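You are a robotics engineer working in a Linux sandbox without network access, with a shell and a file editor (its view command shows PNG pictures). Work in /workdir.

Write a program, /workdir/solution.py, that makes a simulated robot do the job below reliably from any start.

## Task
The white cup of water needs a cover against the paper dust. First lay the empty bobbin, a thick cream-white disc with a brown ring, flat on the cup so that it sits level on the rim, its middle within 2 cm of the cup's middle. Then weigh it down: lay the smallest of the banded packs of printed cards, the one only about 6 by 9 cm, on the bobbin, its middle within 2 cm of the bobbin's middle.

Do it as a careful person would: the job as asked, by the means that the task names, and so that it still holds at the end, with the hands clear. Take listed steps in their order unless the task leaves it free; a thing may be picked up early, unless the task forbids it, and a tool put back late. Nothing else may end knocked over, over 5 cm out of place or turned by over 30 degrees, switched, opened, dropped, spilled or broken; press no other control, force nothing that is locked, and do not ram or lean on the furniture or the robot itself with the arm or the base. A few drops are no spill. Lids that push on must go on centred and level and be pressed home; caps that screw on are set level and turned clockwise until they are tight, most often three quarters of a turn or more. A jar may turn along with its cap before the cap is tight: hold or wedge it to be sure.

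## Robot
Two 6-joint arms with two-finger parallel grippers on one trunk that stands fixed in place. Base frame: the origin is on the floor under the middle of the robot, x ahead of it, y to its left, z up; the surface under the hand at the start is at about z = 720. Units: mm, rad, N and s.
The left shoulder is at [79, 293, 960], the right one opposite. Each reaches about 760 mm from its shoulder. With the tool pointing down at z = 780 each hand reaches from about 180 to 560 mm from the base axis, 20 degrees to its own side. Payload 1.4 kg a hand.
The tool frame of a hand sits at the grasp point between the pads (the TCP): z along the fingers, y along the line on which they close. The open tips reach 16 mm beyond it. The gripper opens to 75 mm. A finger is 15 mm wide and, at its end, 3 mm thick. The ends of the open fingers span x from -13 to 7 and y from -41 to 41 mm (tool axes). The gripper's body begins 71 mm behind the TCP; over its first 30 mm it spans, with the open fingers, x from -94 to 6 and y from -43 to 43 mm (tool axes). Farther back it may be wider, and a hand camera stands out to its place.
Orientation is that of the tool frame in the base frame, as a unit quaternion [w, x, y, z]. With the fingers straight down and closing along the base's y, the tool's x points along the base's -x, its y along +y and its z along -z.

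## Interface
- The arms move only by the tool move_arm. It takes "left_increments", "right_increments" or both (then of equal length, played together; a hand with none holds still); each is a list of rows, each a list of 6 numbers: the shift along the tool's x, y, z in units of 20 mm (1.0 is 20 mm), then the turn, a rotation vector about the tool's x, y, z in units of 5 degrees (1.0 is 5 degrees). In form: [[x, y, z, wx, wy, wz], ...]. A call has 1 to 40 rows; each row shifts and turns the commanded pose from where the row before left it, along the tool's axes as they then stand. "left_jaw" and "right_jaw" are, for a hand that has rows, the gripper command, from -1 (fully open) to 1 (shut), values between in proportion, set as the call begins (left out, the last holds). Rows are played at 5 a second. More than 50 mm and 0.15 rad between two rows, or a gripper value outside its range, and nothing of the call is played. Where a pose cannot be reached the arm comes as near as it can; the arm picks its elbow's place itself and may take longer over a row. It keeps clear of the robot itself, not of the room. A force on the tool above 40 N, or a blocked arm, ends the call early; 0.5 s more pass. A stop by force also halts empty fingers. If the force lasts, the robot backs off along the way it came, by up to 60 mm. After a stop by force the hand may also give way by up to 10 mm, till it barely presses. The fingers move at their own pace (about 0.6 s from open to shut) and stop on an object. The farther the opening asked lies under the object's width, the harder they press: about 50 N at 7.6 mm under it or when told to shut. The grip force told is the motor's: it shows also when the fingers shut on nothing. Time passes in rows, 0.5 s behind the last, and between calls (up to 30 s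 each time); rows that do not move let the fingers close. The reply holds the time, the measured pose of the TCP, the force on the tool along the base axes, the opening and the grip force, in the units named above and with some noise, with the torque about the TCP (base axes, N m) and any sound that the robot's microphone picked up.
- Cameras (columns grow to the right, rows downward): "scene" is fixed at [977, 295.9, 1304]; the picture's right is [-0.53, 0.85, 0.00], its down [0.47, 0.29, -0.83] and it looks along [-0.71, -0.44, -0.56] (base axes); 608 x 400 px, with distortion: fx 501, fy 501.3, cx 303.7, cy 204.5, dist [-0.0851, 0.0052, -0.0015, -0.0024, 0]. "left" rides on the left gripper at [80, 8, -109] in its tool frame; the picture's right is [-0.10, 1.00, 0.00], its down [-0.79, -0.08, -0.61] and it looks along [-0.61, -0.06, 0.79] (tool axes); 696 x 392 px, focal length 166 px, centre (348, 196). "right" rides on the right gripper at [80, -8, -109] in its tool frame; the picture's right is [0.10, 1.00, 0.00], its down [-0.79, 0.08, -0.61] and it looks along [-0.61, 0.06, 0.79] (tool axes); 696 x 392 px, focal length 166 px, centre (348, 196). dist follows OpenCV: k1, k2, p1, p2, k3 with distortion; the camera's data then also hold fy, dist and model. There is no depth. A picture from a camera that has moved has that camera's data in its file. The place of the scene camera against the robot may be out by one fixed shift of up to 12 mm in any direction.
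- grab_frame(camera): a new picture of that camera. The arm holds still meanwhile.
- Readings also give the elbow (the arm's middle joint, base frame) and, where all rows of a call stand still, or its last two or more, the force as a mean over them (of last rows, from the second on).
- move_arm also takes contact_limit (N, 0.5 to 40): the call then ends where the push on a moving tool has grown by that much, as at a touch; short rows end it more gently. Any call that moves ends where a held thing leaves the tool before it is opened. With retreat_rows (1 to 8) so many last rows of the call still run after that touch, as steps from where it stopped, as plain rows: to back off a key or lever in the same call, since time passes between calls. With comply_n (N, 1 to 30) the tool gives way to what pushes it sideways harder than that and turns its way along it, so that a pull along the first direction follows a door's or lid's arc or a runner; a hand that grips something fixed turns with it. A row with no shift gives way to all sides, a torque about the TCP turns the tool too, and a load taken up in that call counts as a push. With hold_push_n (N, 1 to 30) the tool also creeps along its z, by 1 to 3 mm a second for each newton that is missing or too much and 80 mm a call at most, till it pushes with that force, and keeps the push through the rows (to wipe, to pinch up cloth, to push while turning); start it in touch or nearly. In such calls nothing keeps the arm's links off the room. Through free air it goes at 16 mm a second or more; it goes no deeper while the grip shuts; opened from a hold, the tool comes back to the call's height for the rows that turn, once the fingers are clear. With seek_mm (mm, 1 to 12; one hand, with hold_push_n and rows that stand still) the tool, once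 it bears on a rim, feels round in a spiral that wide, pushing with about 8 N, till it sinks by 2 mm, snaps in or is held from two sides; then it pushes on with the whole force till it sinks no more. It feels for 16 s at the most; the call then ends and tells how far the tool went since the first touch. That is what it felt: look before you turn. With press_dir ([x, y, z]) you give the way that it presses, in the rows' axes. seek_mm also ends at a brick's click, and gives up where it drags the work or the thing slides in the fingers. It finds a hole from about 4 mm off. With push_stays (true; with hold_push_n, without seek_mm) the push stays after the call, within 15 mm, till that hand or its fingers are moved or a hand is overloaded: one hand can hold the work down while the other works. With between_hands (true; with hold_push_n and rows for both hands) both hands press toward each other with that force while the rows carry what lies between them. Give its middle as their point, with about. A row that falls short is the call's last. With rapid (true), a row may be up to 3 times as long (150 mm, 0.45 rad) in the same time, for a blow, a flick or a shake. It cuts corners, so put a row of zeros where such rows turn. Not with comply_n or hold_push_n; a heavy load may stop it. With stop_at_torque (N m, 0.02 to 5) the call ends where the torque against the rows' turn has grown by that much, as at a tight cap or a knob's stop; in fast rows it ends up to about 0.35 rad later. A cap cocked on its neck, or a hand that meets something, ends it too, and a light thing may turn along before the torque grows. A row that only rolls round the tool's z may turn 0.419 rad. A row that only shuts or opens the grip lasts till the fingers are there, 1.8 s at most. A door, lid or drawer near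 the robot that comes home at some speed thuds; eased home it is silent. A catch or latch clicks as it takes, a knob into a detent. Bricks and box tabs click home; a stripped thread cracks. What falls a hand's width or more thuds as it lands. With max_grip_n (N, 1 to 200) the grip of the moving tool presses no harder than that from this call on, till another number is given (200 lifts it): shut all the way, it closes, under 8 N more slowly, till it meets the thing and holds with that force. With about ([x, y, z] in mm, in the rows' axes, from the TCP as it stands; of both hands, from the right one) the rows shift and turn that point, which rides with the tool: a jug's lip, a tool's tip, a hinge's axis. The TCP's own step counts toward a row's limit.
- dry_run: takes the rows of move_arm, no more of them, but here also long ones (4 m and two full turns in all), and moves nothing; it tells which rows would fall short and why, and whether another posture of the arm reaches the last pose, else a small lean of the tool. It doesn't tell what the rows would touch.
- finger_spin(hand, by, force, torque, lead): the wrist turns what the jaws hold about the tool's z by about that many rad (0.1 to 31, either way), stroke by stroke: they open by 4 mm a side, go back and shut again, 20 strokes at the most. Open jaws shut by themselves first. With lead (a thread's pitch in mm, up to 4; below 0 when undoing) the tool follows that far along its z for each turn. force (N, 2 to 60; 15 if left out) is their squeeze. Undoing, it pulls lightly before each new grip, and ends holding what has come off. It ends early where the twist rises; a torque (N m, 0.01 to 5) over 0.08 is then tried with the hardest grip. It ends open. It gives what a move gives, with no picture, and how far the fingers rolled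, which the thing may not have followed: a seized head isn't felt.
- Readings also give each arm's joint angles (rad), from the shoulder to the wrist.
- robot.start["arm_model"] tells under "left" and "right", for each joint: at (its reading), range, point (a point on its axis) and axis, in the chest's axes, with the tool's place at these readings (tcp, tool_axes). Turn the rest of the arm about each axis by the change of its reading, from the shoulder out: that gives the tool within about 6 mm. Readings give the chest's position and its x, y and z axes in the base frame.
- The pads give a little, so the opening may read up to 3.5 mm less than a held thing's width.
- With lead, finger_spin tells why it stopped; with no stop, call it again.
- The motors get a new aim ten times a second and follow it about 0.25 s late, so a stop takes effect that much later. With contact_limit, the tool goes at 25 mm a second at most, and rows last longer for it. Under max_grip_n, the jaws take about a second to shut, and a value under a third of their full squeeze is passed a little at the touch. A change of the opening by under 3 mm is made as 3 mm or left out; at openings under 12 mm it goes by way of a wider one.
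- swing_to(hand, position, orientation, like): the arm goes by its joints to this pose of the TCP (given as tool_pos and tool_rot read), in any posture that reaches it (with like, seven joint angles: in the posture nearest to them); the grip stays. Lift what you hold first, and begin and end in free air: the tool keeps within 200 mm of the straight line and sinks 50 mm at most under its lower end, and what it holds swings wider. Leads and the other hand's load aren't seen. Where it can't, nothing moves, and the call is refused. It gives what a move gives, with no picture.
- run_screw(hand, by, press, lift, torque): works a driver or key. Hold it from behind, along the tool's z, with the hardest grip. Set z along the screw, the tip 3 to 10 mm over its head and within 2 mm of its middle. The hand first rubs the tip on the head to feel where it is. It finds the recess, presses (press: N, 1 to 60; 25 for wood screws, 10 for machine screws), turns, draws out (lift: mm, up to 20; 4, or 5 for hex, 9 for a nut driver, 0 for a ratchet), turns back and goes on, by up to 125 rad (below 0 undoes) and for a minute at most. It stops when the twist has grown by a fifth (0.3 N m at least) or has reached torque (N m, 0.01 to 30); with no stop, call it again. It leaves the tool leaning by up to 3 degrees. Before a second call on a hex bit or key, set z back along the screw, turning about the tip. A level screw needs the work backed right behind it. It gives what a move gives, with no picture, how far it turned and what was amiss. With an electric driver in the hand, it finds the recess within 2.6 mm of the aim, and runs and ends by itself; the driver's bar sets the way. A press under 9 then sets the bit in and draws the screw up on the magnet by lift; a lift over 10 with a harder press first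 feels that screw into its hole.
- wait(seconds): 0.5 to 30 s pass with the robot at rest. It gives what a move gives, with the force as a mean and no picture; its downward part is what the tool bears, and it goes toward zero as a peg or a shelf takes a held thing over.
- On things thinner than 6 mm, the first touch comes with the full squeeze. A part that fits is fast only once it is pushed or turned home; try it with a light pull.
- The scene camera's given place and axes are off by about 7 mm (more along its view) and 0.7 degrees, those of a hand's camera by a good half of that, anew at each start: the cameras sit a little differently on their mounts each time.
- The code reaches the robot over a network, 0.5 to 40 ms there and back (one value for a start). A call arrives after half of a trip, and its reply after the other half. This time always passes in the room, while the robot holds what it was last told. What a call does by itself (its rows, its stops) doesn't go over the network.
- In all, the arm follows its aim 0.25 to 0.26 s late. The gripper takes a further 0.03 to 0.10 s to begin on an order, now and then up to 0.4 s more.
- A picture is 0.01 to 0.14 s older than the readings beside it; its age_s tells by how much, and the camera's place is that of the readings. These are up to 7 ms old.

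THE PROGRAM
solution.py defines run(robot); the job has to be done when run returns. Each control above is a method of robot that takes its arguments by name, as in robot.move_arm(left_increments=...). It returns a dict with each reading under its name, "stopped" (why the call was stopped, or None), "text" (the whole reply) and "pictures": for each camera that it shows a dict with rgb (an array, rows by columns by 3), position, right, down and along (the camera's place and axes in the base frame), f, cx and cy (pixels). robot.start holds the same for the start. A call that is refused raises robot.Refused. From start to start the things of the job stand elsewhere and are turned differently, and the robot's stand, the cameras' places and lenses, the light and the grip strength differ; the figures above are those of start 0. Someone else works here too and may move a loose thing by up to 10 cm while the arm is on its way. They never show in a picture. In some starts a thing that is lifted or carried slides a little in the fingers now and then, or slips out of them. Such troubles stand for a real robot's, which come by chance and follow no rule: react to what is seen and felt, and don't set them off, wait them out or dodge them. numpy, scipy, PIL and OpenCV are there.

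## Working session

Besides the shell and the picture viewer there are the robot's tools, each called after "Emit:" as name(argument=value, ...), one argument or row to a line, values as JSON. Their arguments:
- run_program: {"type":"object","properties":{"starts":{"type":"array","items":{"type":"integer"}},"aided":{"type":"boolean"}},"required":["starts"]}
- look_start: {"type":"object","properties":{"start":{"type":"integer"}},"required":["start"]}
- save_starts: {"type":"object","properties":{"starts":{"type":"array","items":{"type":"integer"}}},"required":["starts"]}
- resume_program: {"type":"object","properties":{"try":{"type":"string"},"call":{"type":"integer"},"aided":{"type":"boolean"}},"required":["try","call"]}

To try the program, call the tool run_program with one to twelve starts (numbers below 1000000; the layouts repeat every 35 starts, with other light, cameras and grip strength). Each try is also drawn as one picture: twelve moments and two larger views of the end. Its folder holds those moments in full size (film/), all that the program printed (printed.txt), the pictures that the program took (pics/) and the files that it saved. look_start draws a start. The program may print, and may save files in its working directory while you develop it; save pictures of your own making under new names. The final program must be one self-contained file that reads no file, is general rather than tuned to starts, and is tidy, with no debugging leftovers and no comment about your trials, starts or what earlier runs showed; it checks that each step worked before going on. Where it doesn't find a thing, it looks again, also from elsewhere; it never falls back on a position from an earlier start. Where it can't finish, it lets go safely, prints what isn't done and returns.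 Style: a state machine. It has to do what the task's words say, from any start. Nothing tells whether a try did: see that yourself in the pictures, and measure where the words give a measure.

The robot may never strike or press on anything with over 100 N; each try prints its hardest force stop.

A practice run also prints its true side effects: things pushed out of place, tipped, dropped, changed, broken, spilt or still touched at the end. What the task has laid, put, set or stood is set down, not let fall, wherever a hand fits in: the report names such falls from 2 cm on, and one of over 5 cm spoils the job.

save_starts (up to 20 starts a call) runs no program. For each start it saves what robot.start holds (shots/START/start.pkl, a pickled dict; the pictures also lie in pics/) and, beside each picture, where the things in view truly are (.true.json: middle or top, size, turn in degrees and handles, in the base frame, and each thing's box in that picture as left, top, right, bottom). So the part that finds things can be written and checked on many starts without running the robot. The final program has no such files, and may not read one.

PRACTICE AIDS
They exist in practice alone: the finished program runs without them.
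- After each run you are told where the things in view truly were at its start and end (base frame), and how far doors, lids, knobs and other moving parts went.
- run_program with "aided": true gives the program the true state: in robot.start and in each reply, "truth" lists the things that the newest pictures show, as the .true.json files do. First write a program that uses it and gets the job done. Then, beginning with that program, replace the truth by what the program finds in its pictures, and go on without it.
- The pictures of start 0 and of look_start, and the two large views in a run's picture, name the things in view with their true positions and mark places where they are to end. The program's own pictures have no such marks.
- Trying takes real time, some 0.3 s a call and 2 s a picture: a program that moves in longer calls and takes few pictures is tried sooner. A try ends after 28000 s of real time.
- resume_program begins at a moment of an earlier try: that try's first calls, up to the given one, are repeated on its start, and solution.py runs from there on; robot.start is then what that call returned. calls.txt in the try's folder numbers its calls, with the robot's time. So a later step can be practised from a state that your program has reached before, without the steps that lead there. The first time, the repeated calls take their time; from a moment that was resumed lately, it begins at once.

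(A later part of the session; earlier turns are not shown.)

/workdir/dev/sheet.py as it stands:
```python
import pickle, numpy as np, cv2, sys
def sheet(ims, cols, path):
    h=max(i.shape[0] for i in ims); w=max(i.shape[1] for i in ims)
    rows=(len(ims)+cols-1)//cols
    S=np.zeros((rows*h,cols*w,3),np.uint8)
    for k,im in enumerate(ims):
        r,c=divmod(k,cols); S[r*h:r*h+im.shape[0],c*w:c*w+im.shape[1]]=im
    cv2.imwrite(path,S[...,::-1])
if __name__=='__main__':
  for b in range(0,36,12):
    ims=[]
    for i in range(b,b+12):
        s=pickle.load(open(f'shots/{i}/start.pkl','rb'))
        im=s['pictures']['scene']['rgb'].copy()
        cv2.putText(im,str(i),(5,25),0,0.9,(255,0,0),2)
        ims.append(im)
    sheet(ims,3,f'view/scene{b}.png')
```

View /workdir/view/scene0.png

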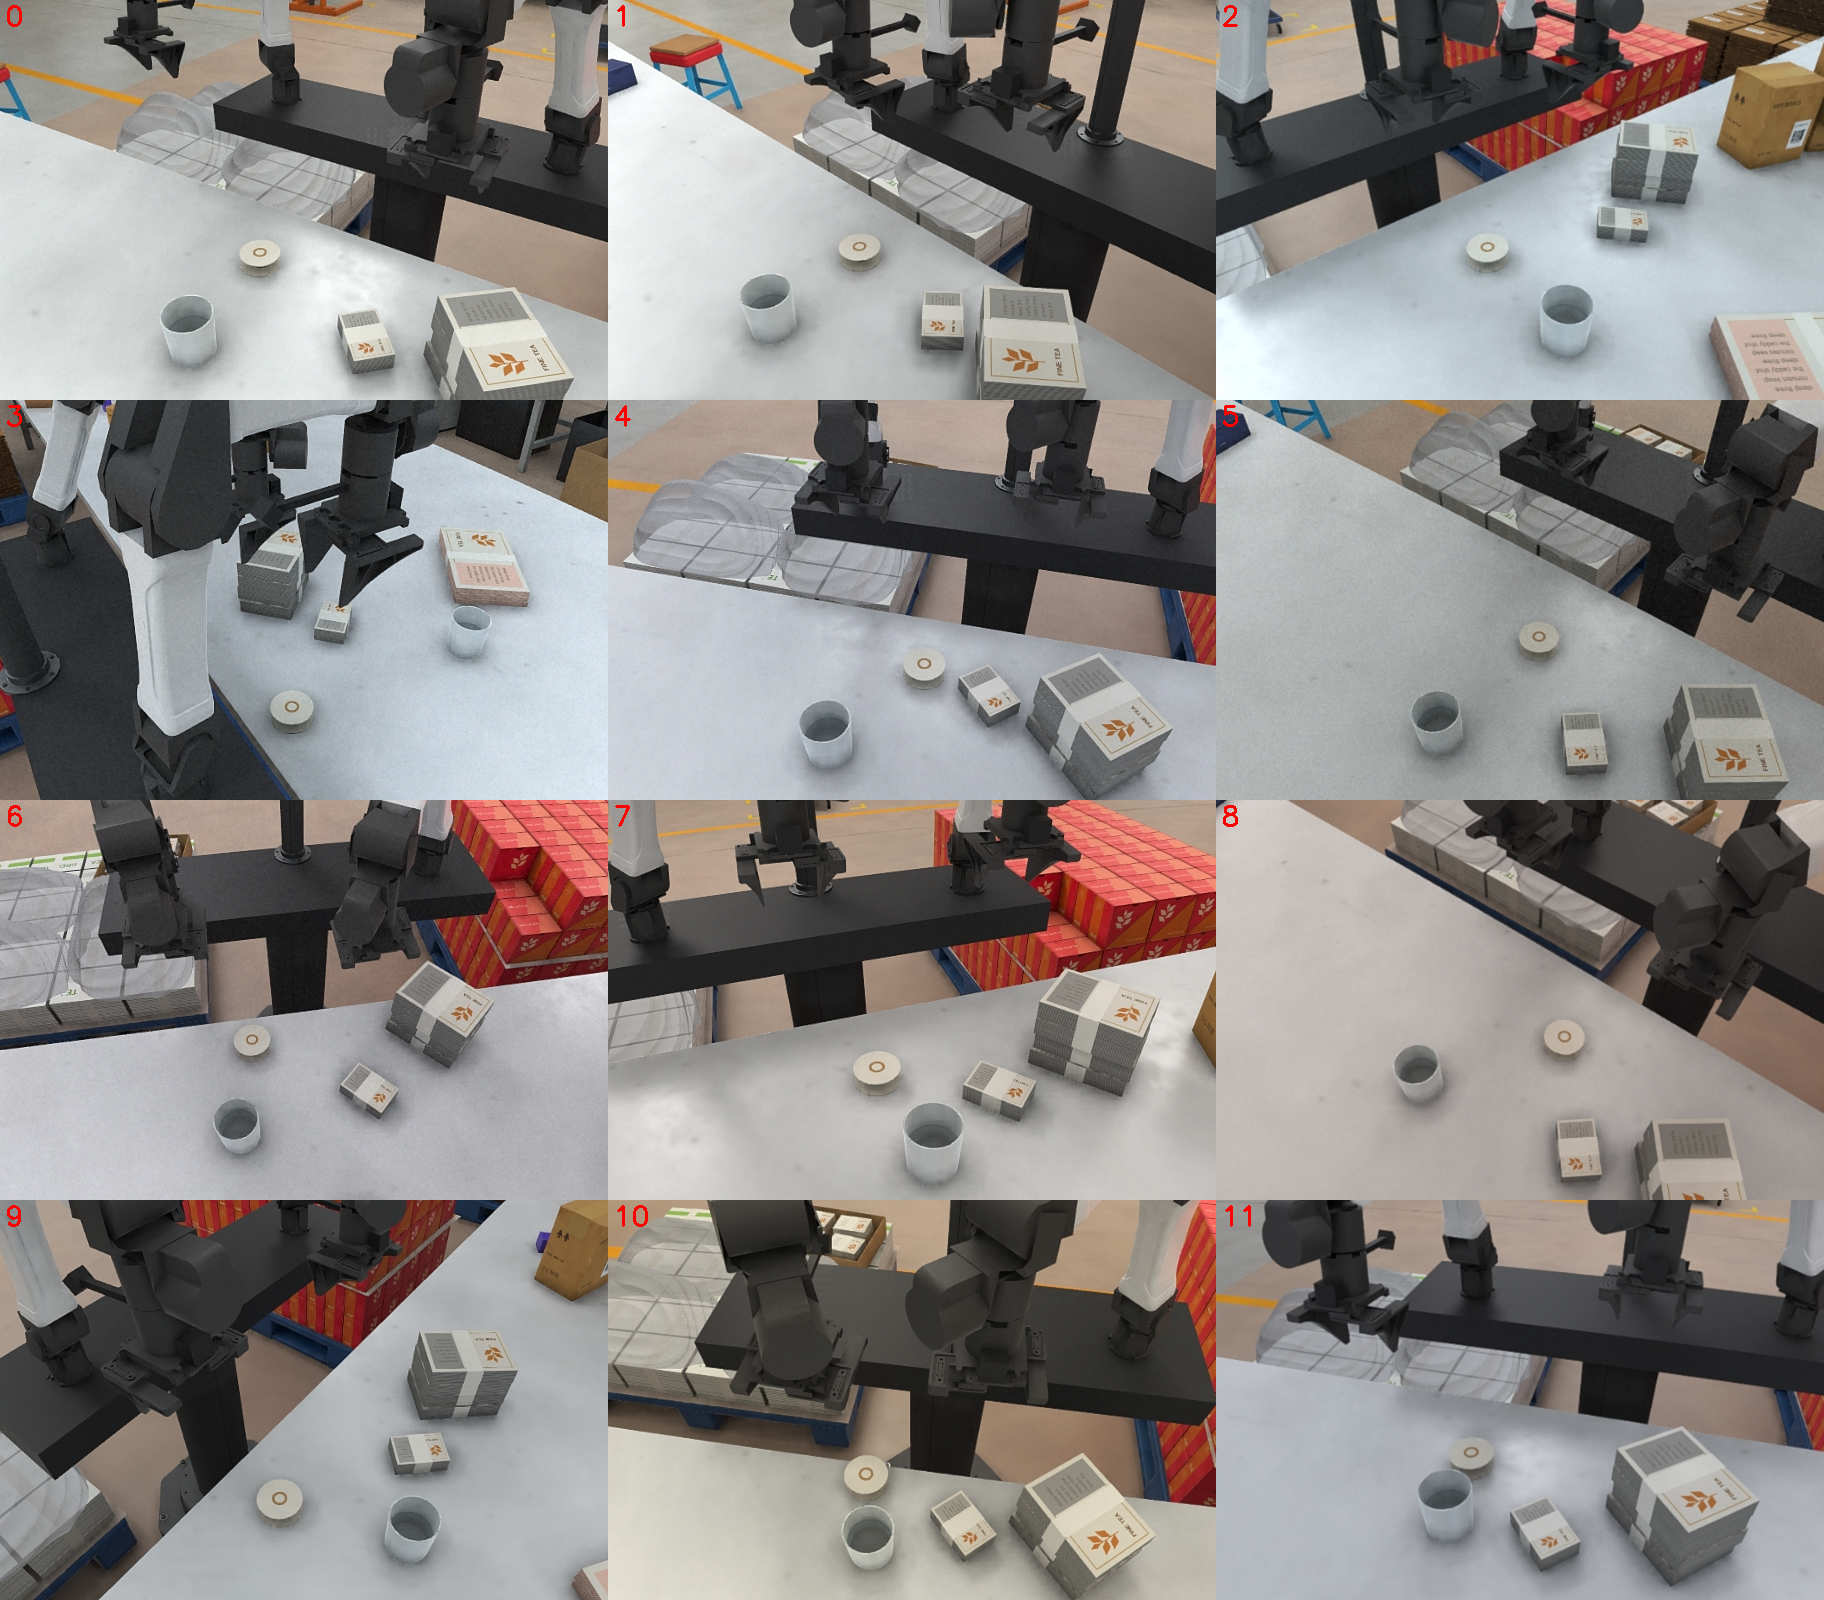

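View /workdir/view/scene12.png

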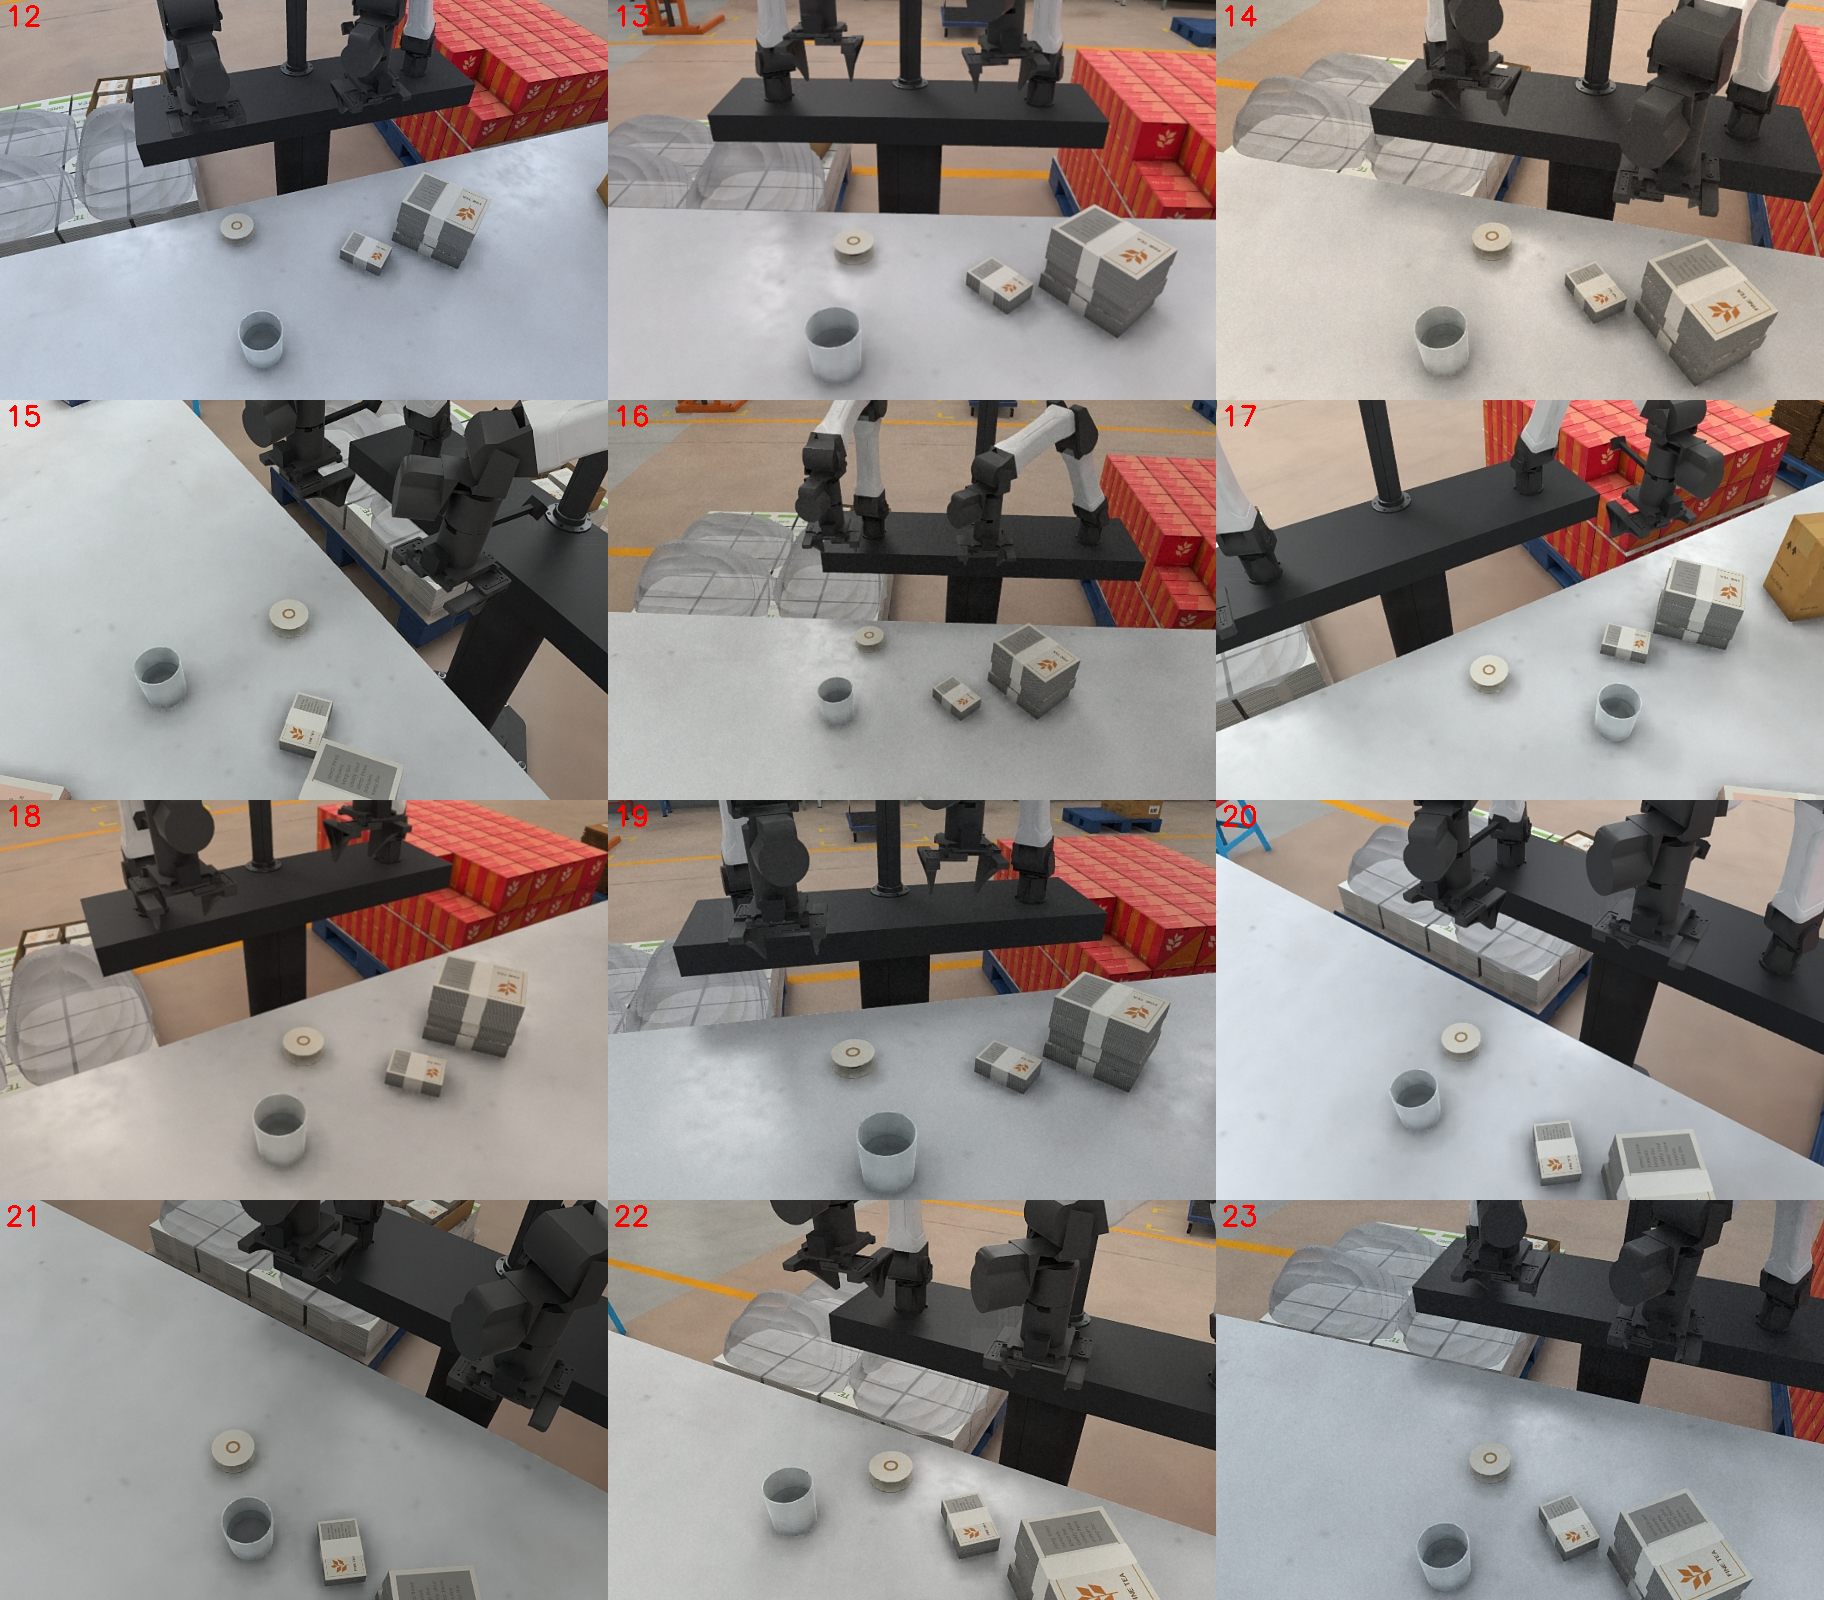

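View /workdir/view/scene24.png

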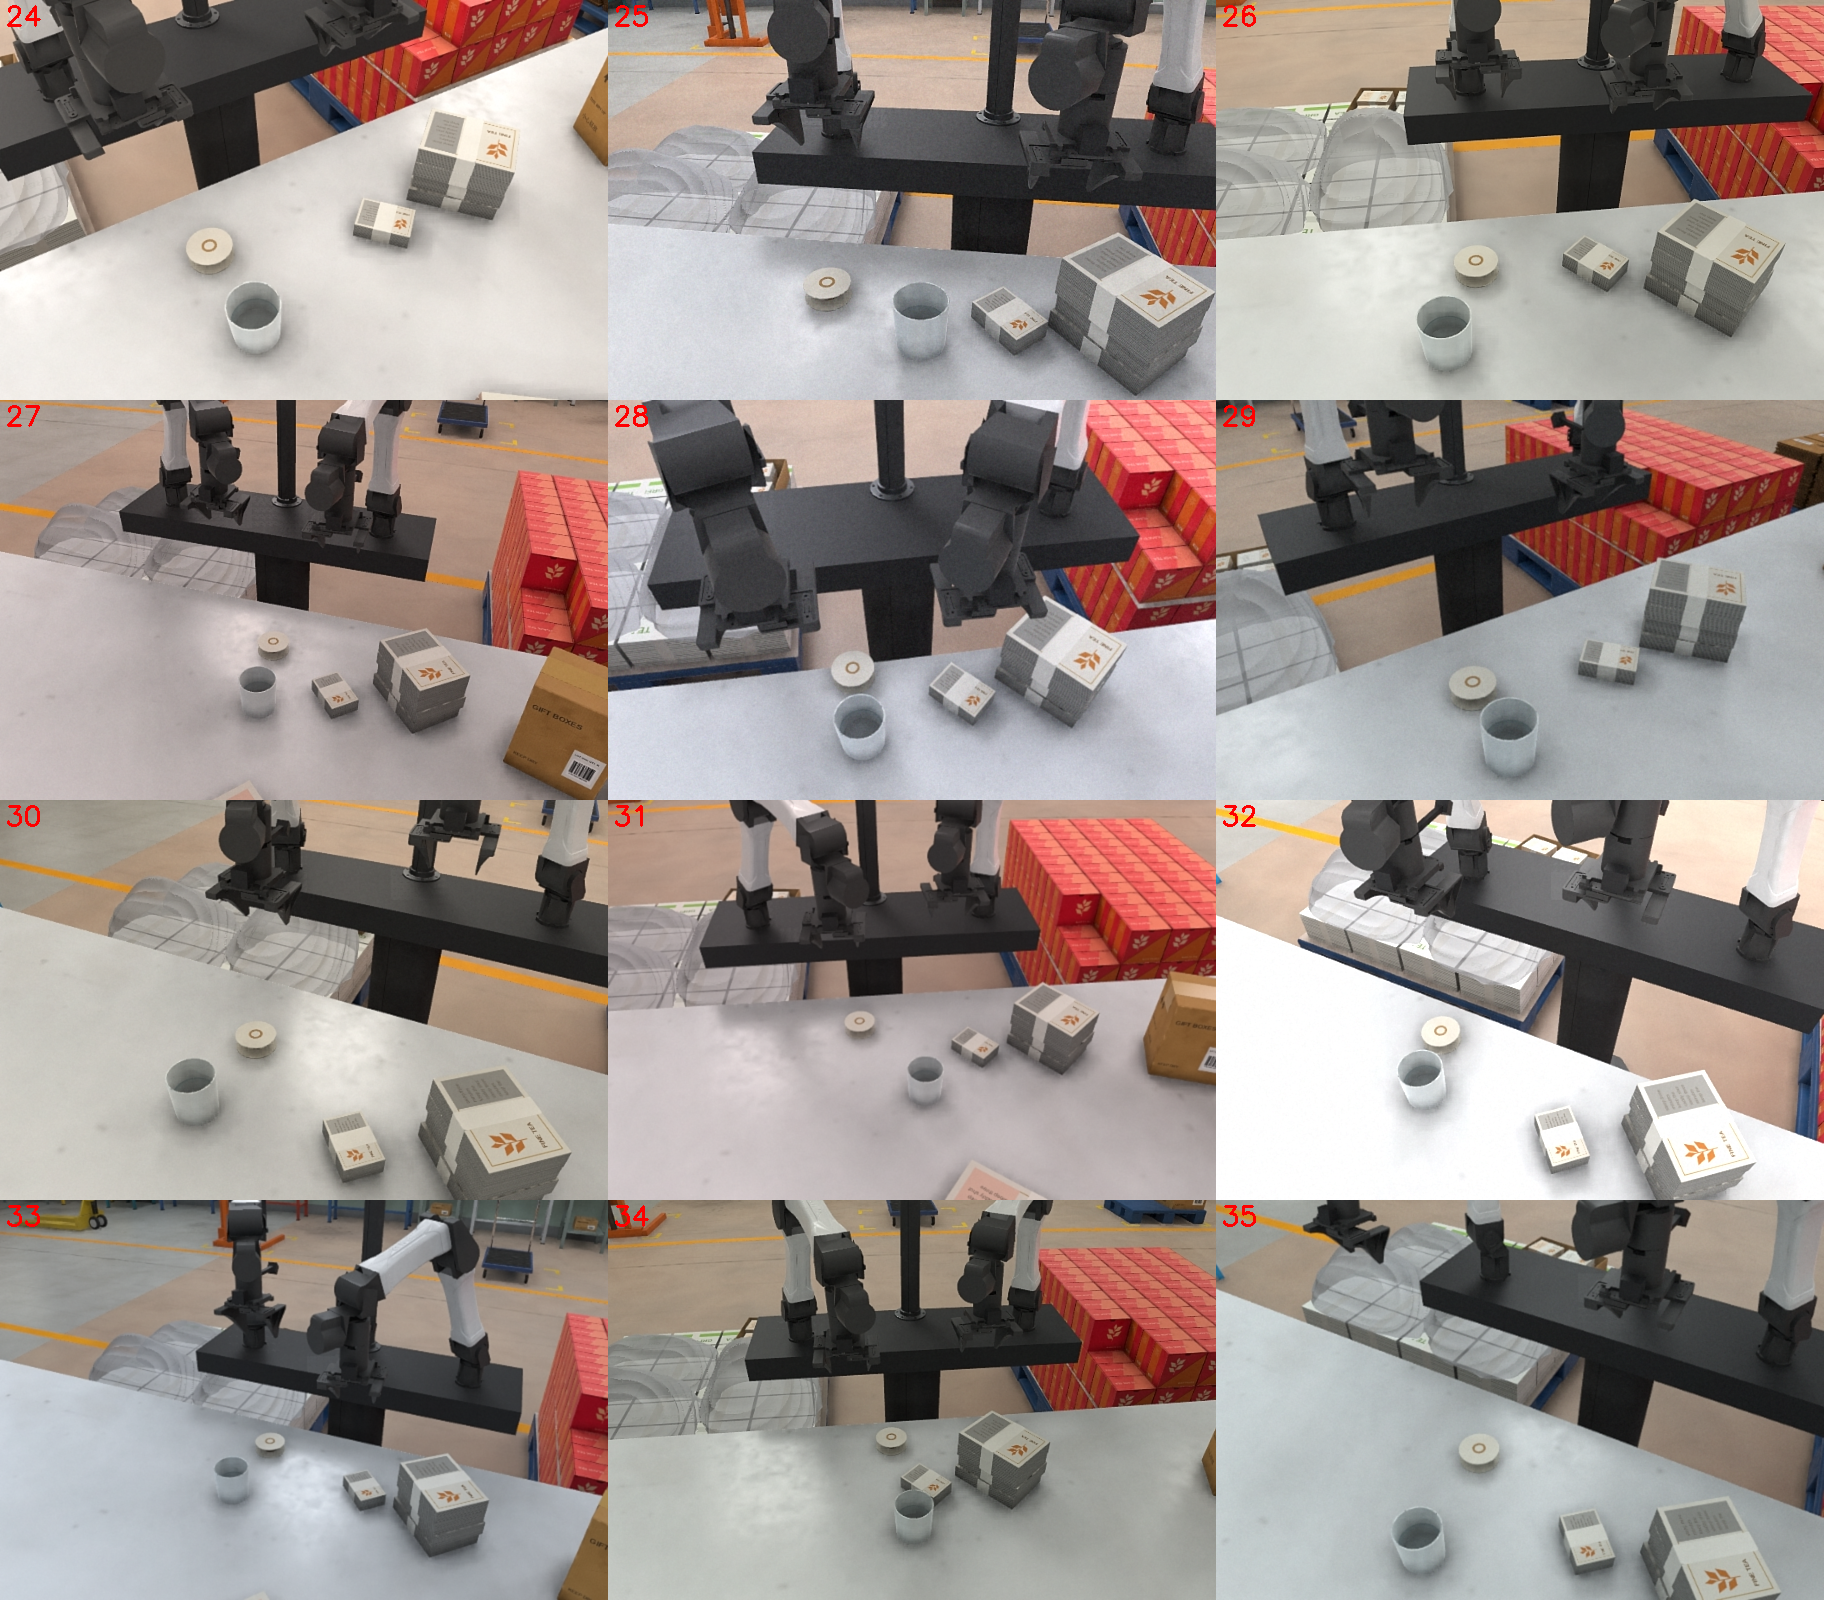

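```bash
cd /workdir && cat > dev/zoom.py <<'E'
import pickle, numpy as np, cv2, json, sys
sys.path.insert(0,'dev')
from sheet import sheet
ims=[]
for name in ['empty bobbin','wetting cup','small banded card pack']:
  for i in [25,19,7,22,32]:
    s=pickle.load(open(f'shots/{i}/start.pkl','rb'))
    t=[t for t in json.load(open(f'shots/{i}/pics/000_scene.true.json'))['things'] if t['name']==name][0]
    b=t['box']; cx,cy=(b[0]+b[2])/2,(b[1]+b[3])/2
    r=32 if 'bob' in name else 48
    im=cv2.getRectSubPix(s['pictures']['scene']['rgb'],(2*r,2*r),(cx,cy))
    ims.append(cv2.resize(im,(320,320),interpolation=cv2.INTER_CUBIC))
sheet(ims,5,'view/z.png')
E
python3 dev/zoom.py
```

```text
(no output)
```

View /workdir/view/z.png

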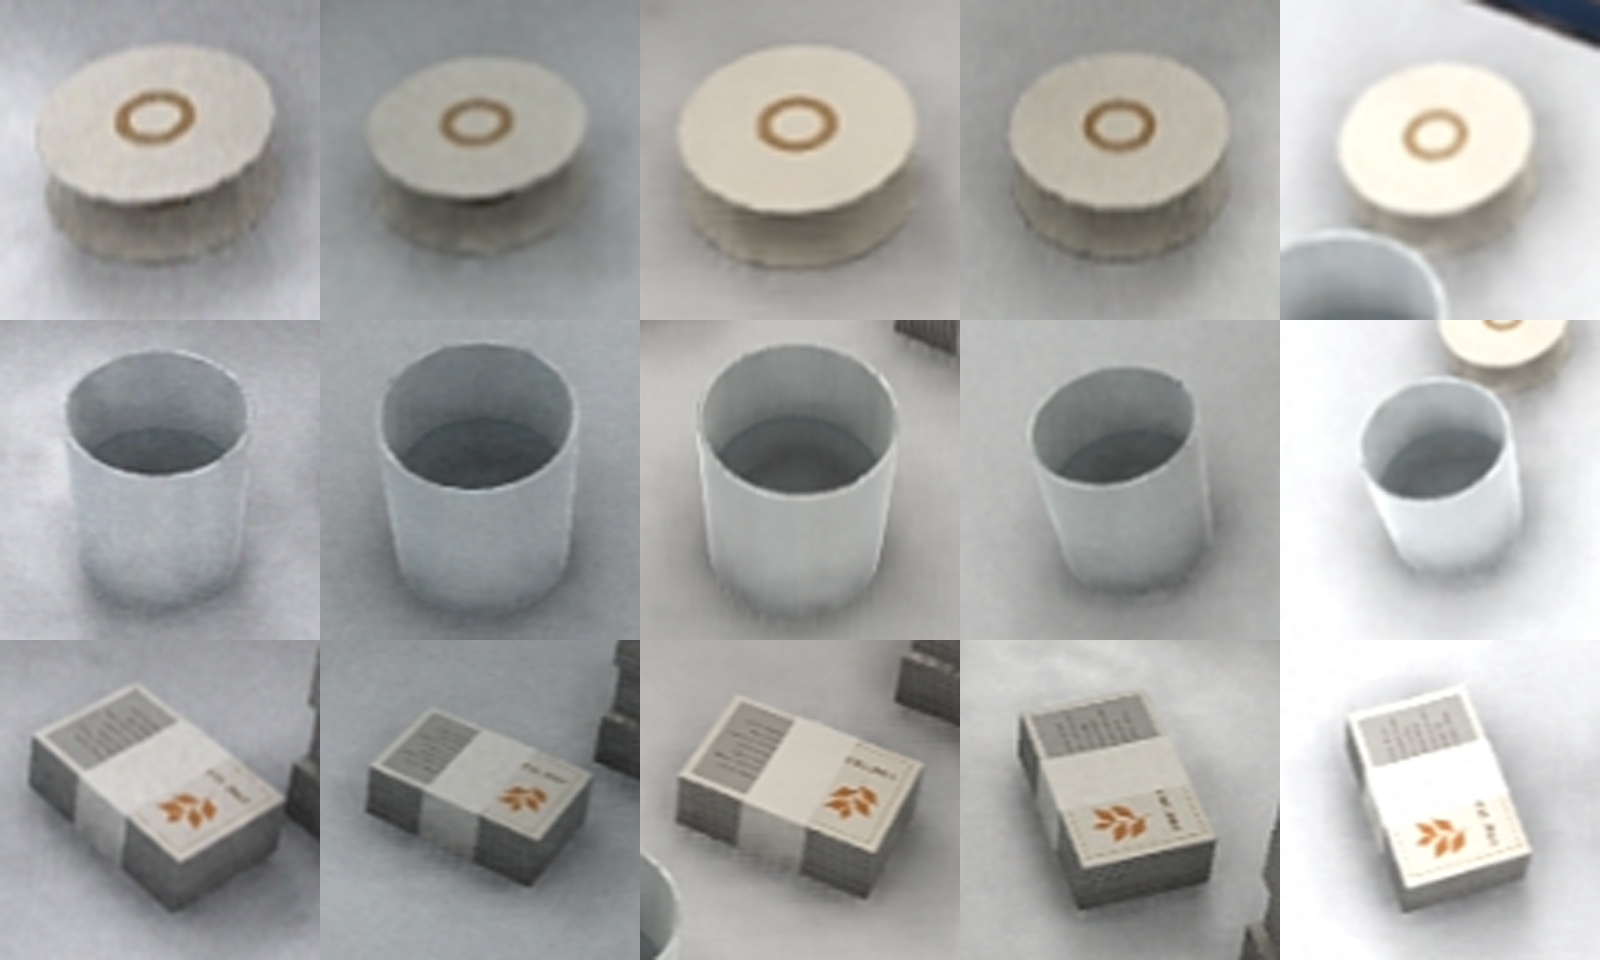

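```bash
cd /workdir && cat > dev/kin.py <<'E'
import pickle, json, numpy as np
from scipy.spatial.transform import Rotation as Rot
from scipy.optimize import least_squares
def load(i): return pickle.load(open(f'/workdir/shots/{i}/start.pkl','rb'))
def truth(i,cam=None):
    T={}
    for c in ([cam] if cam else ['scene','left','right']):
        for t in json.load(open(f'/workdir/shots/{i}/pics/000_{c}.true.json'))['things']:
            n=t['name']
            if n=='banded card pack': n+=str(int(t['centre'][2]))
            T.setdefault(n,t)
    return T
class Kin:
    def __init__(s,start,side):
        m=start['arm_model'][side]
        s.at=np.array(m['at']); s.rng=np.array(m['range']); s.pt=np.array(m['point']); s.ax=np.array(m['axis'])
        s.tcp=np.array(m['tcp']); s.R=np.array(m['tool_axes']).T
        s.c=np.array(start['chest position'])
    def fk(s,q):
        p=s.tcp.copy(); R=s.R.copy()
        for j in range(6,-1,-1):
            if j==2: continue
            M=Rot.from_rotvec(s.ax[j]/np.linalg.norm(s.ax[j])*(q[j]-s.at[j])).as_matrix()
            p=M@(p-s.pt[j])+s.pt[j]; R=M@R
        return p+s.c,R
    def ik(s,p,R,q0=None):
        idx=[0,1,3,4,5,6]
        def f(x):
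            q=np.zeros(7); q[idx]=x
            pp,RR=s.fk(q)
            return np.r_[pp-p,200*Rot.from_matrix(RR@R.T).as_rotvec()]
        x0=(s.at if q0 is None else q0)[idx]
        r=least_squares(f,np.clip(x0,s.rng[idx,0]+1e-3,s.rng[idx,1]-1e-3),bounds=(s.rng[idx,0],s.rng[idx,1]))
        q=np.zeros(7); q[idx]=r.x
        return q,np.linalg.norm(r.fun)
def toolR(az,tilt):
    u=np.array([np.cos(az),np.sin(az),0]); up=np.array([0,0,1.])
    z=np.sin(tilt)*u-np.cos(tilt)*up; x=-np.cos(tilt)*u-np.sin(tilt)*up
    return np.c_[x,np.cross(z,x),z]
if __name__=='__main__':
  for i in range(35):
    s=load(i); T=truth(i); out=[]
    for side,by in (('right',-300),('left',300)):
        k=Kin(s,side)
        for n,z in (('empty bobbin',738),('small banded card pack',740),('wetting cup',812),('wetting cup',870)):
            c=np.array(T[n]['centre']); c[2]=z
            az=np.arctan2(c[1]-by,c[0]-60)
            if 'pack' in n: az=np.radians(42 if side=='right' else 42)
            best=None
            for t in range(0,70,3):
                q,e=k.ik(c,toolR(az,np.radians(t)))
                if e<0.5 and q[3]<2.85: best=t;break
            out.append(f'{n[:3]} r={np.hypot(c[0]-60,c[1]-by):.0f} t={best}')
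        out.append('|')
    print(i,*out)
E
time python3 dev/kin.py
```

```text
0 emp r=415 t=0 sma r=615 t=30 wet r=618 t=33 wet r=618 t=36 | emp r=559 t=18 sma r=482 t=0 wet r=700 t=54 wet r=700 t=57 |
1 emp r=370 t=0 sma r=488 t=0 wet r=565 t=21 wet r=565 t=24 | emp r=601 t=27 sma r=462 t=0 wet r=714 t=60 wet r=714 t=60 |
2 emp r=438 t=0 sma r=669 t=45 wet r=611 t=30 wet r=611 t=33 | emp r=494 t=3 sma r=463 t=0 wet r=665 t=45 wet r=665 t=48 |
3 emp r=261 t=0 sma r=501 t=3 wet r=610 t=30 wet r=610 t=33 | emp r=538 t=12 sma r=546 t=33 wet r=804 t=None wet r=804 t=None |
4 emp r=402 t=0 sma r=493 t=3 wet r=537 t=15 wet r=537 t=18 | emp r=532 t=12 sma r=477 t=0 wet r=732 t=66 wet r=732 t=66 |
5 emp r=470 t=0 sma r=668 t=45 wet r=693 t=51 wet r=693 t=54 | emp r=554 t=15 sma r=563 t=24 wet r=755 t=None wet r=755 t=None |
6 emp r=366 t=0 sma r=589 t=24 wet r=525 t=12 wet r=525 t=15 | emp r=557 t=18 sma r=530 t=9 wet r=705 t=57 wet r=705 t=57 |
7 emp r=462 t=0 sma r=641 t=36 wet r=613 t=33 wet r=613 t=33 | emp r=430 t=0 sma r=437 t=0 wet r=557 t=18 wet r=557 t=21 |
8 emp r=438 t=0 sma r=637 t=36 wet r=598 t=27 wet r=598 t=30 | emp r=532 t=12 sma r=579 t=42 wet r=785 t=None wet r=785 t=None |
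9 emp r=379 t=0 sma r=578 t=21 wet r=581 t=24 wet r=581 t=27 | emp r=649 t=39 sma r=595 t=None wet r=734 t=66 wet r=734 t=66 |
10 emp r=311 t=0 sma r=469 t=0 wet r=421 t=0 wet r=421 t=0 | emp r=478 t=0 sma r=393 t=0 wet r=523 t=12 wet r=523 t=15 |
11 emp r=344 t=0 sma r=504 t=3 wet r=464 t=0 wet r=464 t=0 | emp r=605 t=27 sma r=574 t=None wet r=674 t=48 wet r=674 t=48 |
12 emp r=300 t=0 sma r=521 t=9 wet r=574 t=21 wet r=574 t=27 | emp r=635 t=36 sma r=546 t=24 wet r=811 t=None wet r=811 t=None |
13 emp r=444 t=0 sma r=666 t=45 wet r=672 t=45 wet r=672 t=48 | emp r=547 t=15 sma r=501 t=0 wet r=740 t=69 wet r=740 t=69 |
14 emp r=340 t=0 sma r=519 t=9 wet r=553 t=18 wet r=553 t=21 | emp r=506 t=6 sma r=419 t=0 wet r=667 t=45 wet r=667 t=48 |
15 emp r=449 t=0 sma r=620 t=33 wet r=695 t=54 wet r=695 t=54 | emp r=617 t=30 sma r=564 t=30 wet r=796 t=None wet r=796 t=None |
16 emp r=301 t=0 sma r=536 t=12 wet r=531 t=12 wet r=531 t=15 | emp r=659 t=42 sma r=614 t=None wet r=822 t=None wet r=822 t=None |
17 emp r=463 t=0 sma r=712 t=60 wet r=708 t=57 wet r=708 t=57 | emp r=456 t=0 sma r=420 t=0 wet r=571 t=21 wet r=571 t=24 |
18 emp r=421 t=0 sma r=608 t=30 wet r=555 t=18 wet r=555 t=21 | emp r=600 t=27 sma r=626 t=None wet r=796 t=None wet r=796 t=None |
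19 emp r=370 t=0 sma r=574 t=21 wet r=589 t=27 wet r=589 t=30 | emp r=539 t=12 sma r=438 t=0 wet r=686 t=51 wet r=686 t=51 |
20 emp r=434 t=0 sma r=650 t=39 wet r=587 t=27 wet r=587 t=30 | emp r=586 t=24 sma r=516 t=3 wet r=677 t=48 wet r=677 t=51 |
21 emp r=470 t=0 sma r=590 t=24 wet r=594 t=27 wet r=594 t=30 | emp r=715 t=60 sma r=589 t=None wet r=708 t=57 wet r=708 t=57 |
22 emp r=352 t=0 sma r=471 t=0 wet r=474 t=0 wet r=474 t=3 | emp r=568 t=18 sma r=481 t=0 wet r=726 t=63 wet r=726 t=63 |
23 emp r=431 t=0 sma r=578 t=21 wet r=626 t=36 wet r=626 t=39 | emp r=605 t=27 sma r=568 t=48 wet r=753 t=None wet r=753 t=None |
24 emp r=369 t=0 sma r=585 t=24 wet r=519 t=9 wet r=519 t=12 | emp r=605 t=27 sma r=501 t=0 wet r=705 t=57 wet r=705 t=57 |
25 emp r=306 t=0 sma r=464 t=0 wet r=429 t=0 wet r=429 t=0 | emp r=627 t=33 sma r=437 t=0 wet r=549 t=18 wet r=549 t=21 |
26 emp r=396 t=0 sma r=451 t=0 wet r=550 t=18 wet r=550 t=21 | emp r=733 t=69 sma r=593 t=None wet r=861 t=None wet r=861 t=None |
27 emp r=574 t=21 sma r=773 t=None wet r=717 t=60 wet r=717 t=60 | emp r=416 t=0 sma r=487 t=0 wet r=568 t=21 wet r=568 t=24 |
28 emp r=303 t=0 sma r=473 t=0 wet r=406 t=0 wet r=406 t=0 | emp r=473 t=0 sma r=386 t=0 wet r=537 t=15 wet r=537 t=18 |
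29 emp r=425 t=0 sma r=561 t=18 wet r=553 t=18 wet r=553 t=21 | emp r=674 t=45 sma r=575 t=None wet r=771 t=None wet r=771 t=None |
30 emp r=477 t=0 sma r=711 t=60 wet r=637 t=36 wet r=637 t=39 | emp r=627 t=33 sma r=623 t=63 wet r=763 t=None wet r=763 t=None |
31 emp r=384 t=0 sma r=643 t=39 wet r=632 t=36 wet r=632 t=39 | emp r=449 t=0 sma r=398 t=0 wet r=544 t=15 wet r=544 t=18 |
32 emp r=364 t=0 sma r=595 t=27 wet r=483 t=0 wet r=483 t=6 | emp r=594 t=24 sma r=486 t=0 wet r=637 t=36 wet r=637 t=39 |
33 emp r=328 t=0 sma r=560 t=18 wet r=488 t=3 wet r=488 t=6 | emp r=507 t=6 sma r=390 t=0 wet r=627 t=36 wet r=627 t=39 |
34 emp r=369 t=0 sma r=530 t=9 wet r=608 t=30 wet r=608 t=33 | emp r=492 t=0 sma r=560 t=None wet r=669 t=45 wet r=669 t=48 |
real	0m40.696s
user	0m40.657s
sys	0m0.108s
```

```bash
cd /workdir && cat > dev/exp_head.py <<'E'
import numpy as np, pickle
from scipy.spatial.transform import Rotation as Rot
np.set_printoptions(precision=1,suppress=True,linewidth=200)
def qR(q): return Rot.from_quat([q[1],q[2],q[3],q[0]]).as_matrix()
def toolR(az,tilt):
    u=np.array([np.cos(az),np.sin(az),0]); up=np.array([0,0,1.])
    z=np.sin(tilt)*u-np.cos(tilt)*up; x=-np.cos(tilt)*u-np.sin(tilt)*up
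    return np.c_[x,np.cross(z,x),z]
LOG=[]
class Arm:
    def __init__(s,robot,side):
        s.r=robot; s.side=side; s.last=robot.start
        s.p=np.array(robot.start[side+'_tool_pos']); s.R=qR(robot.start[side+'_tool_rot'])
    def rows(s,p,R,step=30,turn=0.12):
        rv=Rot.from_matrix(s.R.T@R).as_rotvec()
        n=max(1,int(np.ceil(max(np.linalg.norm(p-s.p)/step,np.linalg.norm(rv)/turn))))
        rows=[]; Rc=s.R
        for k in range(n):
            rows.append(list(Rc.T@(p-s.p)/n/20)+list(np.degrees(rv/n)/5))
            Rc=Rc@Rot.from_rotvec(rv/n).as_matrix()
        return rows
    def go(s,p,R,step=30,turn=0.12,still=0,jaw=None,tag='',**kw):
        p=np.array(p,float)
        rows=s.rows(p,R,step,turn)+[[0]*6]*still
        a={s.side+'_increments':[[float(x) for x in r] for r in rows]}
        if jaw is not None: a[s.side+'_jaw']=jaw
        o=s.r.move_arm(**a,**kw); s.p=p; s.R=R; s.last=o
        s.show(o,tag); return o
    def show(s,o,tag=''):
        pm=np.array(o[s.side+'_tool_pos']); Rm=qR(o[s.side+'_tool_rot'])
        print(tag,'t',o['t'],'cmd',s.p,'err',pm-s.p,'rot',np.degrees(Rot.from_matrix(s.R.T@Rm).as_rotvec()),'F',o[s.side+'_force'],'op',o[s.side+'_opening'],o[s.side+'_finger_force'],'stop',o['stopped'],list(o.get('pictures',{})))
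        LOG.append((tag,s.side,s.p.copy(),s.R.copy(),o))
    def snap(s,cam,tag=''):
        o=s.r.grab_frame(camera=cam); LOG.append((tag+':'+cam,s.side,s.p.copy(),s.R.copy(),o)); return o
def save(): pickle.dump(LOG,open('log.pkl','wb'))
def thing(o,name):
    t=o['truth']
    if isinstance(t,dict): t=t.get('things',t)
    return [x for x in t if x['name']==name][0]
E
cat dev/exp_head.py > solution.py; cat >> solution.py <<'E'
def run(robot):
    print([m for m in dir(robot) if not m.startswith('_')])
    print(robot.start['truth'])
    A=Arm(robot,'right')
    try:
        b=np.array(thing(robot.start,'empty bobbin')['centre'])
        c=np.array(thing(robot.start,'wetting cup')['centre'])
        az=np.arctan2(b[1]+300,b[0]-60); R=toolR(az,np.radians(35))
        o=A.go(b+[0,0,150],R,tag='above'); print(o['text'])
        o=A.snap('right'); print(o['text']); print(o.keys()); A.snap('scene')
        for h in (80,40):
            A.go(b+[0,0,h],R,tag='h%d'%h); A.snap('right'); A.snap('scene')
        A.go(b+[0,0,40],R,still=3,tag='still')
        for d in (1,1,1,1,1,1,-1,-1,-1,-1,-1,-1,-1,-1):
            A.go(A.p+R[:,1]*d,R,tag='lat')
        for d in (1,1,1,1,1,1,-1,-1,-1,-1,-1,-1,-1,-1):
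            A.go(A.p+np.array([0,0,d]),R,tag='up')
        A.go(b+[0,0,150],R,tag='above')
        p=np.array([600.,-350,850]); az=np.arctan2(p[1]+300,p[0]-60); R=toolR(az,np.radians(65))
        A.go(p,R,tag='tilt65'); A.snap('right'); A.snap('scene')
        o=robot.dry_run(right_increments=A.rows(p+[200,0,0],R)); print(o)
        for z in (810,790,780,770,760,750,745,740):
            p[2]=z; o=A.go(p,R,step=5,tag='down',contact_limit=10,still=2); A.snap('right'); A.snap('scene')
            if o['stopped']: print(o['text']); break
        A.go(A.p+[0,0,100],R,tag='up')
    finally: save()
E
```

```text
(no output)
```

Emit:
run_program(
  starts=[0],
  aided=true,
)

```text
start 0: the program ran to its end; ended at 44 s after 68 calls; force stops 0; side effects: none; picture: runs/003_start0/film.png
truly, at the start (base frame, mm): empty bobbin middle [433.0, -117.0, 733.0], turned 75.0 degrees; wetting cup middle [641.0, -90.0, 758.0], turned 116.0 degrees; small banded card pack middle [508.0, 122.0, 735.0], turned -138.0 degrees; banded card pack middle [501.0, 294.0, 825.0], turned -142.0 degrees; banded card pack middle [500.0, 294.0, 795.0], turned -141.0 degrees; banded card pack middle [499.0, 298.0, 765.0], turned -140.0 degrees; banded card pack middle [498.0, 293.0, 735.0], turned -139.0 degrees
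truly, at the end (base frame, mm): empty bobbin middle [433.0, -117.0, 733.0], turned 75.0 degrees; wetting cup middle [641.0, -90.0, 758.0], turned 116.0 degrees; small banded card pack middle [508.0, 122.0, 735.0], turned -138.0 degrees; banded card pack middle [501.0, 294.0, 825.0], turned -142.0 degrees; banded card pack middle [500.0, 294.0, 795.0], turned -141.0 degrees; banded card pack middle [499.0, 298.0, 765.0], turned -140.0 degrees; banded card pack middle [498.0, 293.0, 735.0], turned -139.0 degrees
posture reaches the last pose from here; it does with the tool turned by [-0.052, -0.524, 0.0] rad about the base axes)', 'right hand would fall short': 'row 7 (row 7: the arm is stretched; short by 8.0 mm and 0.0 rad; no clear posture reaches the last pose from here; it does with the tool turned by [-0.052, -0.524, 0.0] rad about the base axes)', 'truth': [{'name': 'empty bobbin', 'centre': [433.0, -117.0, 733.0], 'size': [72.0, 72.0, 26.0], 'yaw': 75.0, 'tilt': 0, 'foot_top_z': [720.0, 746.0]}, {'name': 'wetting cup', 'centre': [641.0, -90.0, 758.0], 'size': [74.0, 72.0, 75.0], 'yaw': 116.0, 'tilt': 0, 'foot_top_z': [720.0, 795.0]}, {'name': 'small banded card pack', 'centre': [508.0, 122.0, 735.0], 'size': [90.0, 60.0, 30.0], 'yaw': -138.0, 'tilt': 0, 'foot_top_z': [720.0, 750.0]}, {'name': 'banded card pack', 'centre': [501.0, 294.0, 825.0], 'size': [150.0, 110.0, 30.0], 'yaw': -142.0, 'tilt': 0, 'foot_top_z': [810.0, 840.0]}, {'name': 'banded card pack', 'centre': [500.0, 294.0, 795.0], 'size': [150.0, 110.0, 30.0], 'yaw': -141.0, 'tilt': 0, 'foot_top_z': [780.0, 810.0]}, {'name': 'banded card pack', 'centre': [499.0, 298.0, 765.0], 'size': [150.0, 110.0, 30.0], 'yaw': -140.0, 'tilt': 0, 'foot_top_z': [750.0, 780.0]}, {'name': 'banded card pack', 'centre':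 [498.0, 293.0, 735.0], 'size': [150.0, 110.0, 30.0], 'yaw': -139.0, 'tilt': 0, 'foot_top_z': [720.0, 750.0]}], 'pictures': {}}
down t 33.1 cmd [ 600. -350.  810.] err [2.5 0.7 6.3] rot [-0.1 -0.5 -0.2] F [0.3, -0.3, 2.2] op 75.0 0.1 stop None []
down t 34.8 cmd [ 600. -350.  790.] err [0.9 0.8 3.9] rot [-0.1 -0.2 -0.2] F [-2.0, 0.3, 2.5] op 75.0 0.0 stop None []
down t 36.1 cmd [ 600. -350.  780.] err [-0.6  0.9  1.8] rot [ 0.1  0.3 -0.2] F [-2.7, 0.7, 2.7] op 75.0 0.0 stop None []
down t 37.5 cmd [ 600. -350.  770.] err [-1.2  0.8  2. ] rot [-0.   0.4 -0.1] F [-2.7, 2.1, 1.6] op 75.0 0.0 stop None []
down t 38.8 cmd [ 600. -350.  760.] err [-1.3  1.2  1.8] rot [-0.   0.4 -0.1] F [-3.3, 0.3, 2.8] op 75.0 0.2 stop None []
down t 40.1 cmd [ 600. -350.  750.] err [-1.6  0.9  2. ] rot [-0.   0.4 -0.1] F [-2.6, 0.6, 2.2] op 75.0 0.1 stop None []
down t 41.3 cmd [ 600. -350.  745.] err [-1.2  1.   5. ] rot [ 0.1  0.2 -0.2] F [-4.4, 0.3, 6.3] op 75.0 0.1 stop None []
down t 42.4 cmd [ 600. -350.  740.] err [-1.1  0.9  9.8] rot [-0.   0.3 -0.1] F [-7.7, 1.4, 11.2] op 75.0 0.1 stop None []
up t 43.7 cmd [ 600. -350.  840.] err [ 0.2  0.1 -4.6] rot [-0.   0.2 -0.1] F [0.0, 1.6, -2.1] op 75.0 0.0 stop None []
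```

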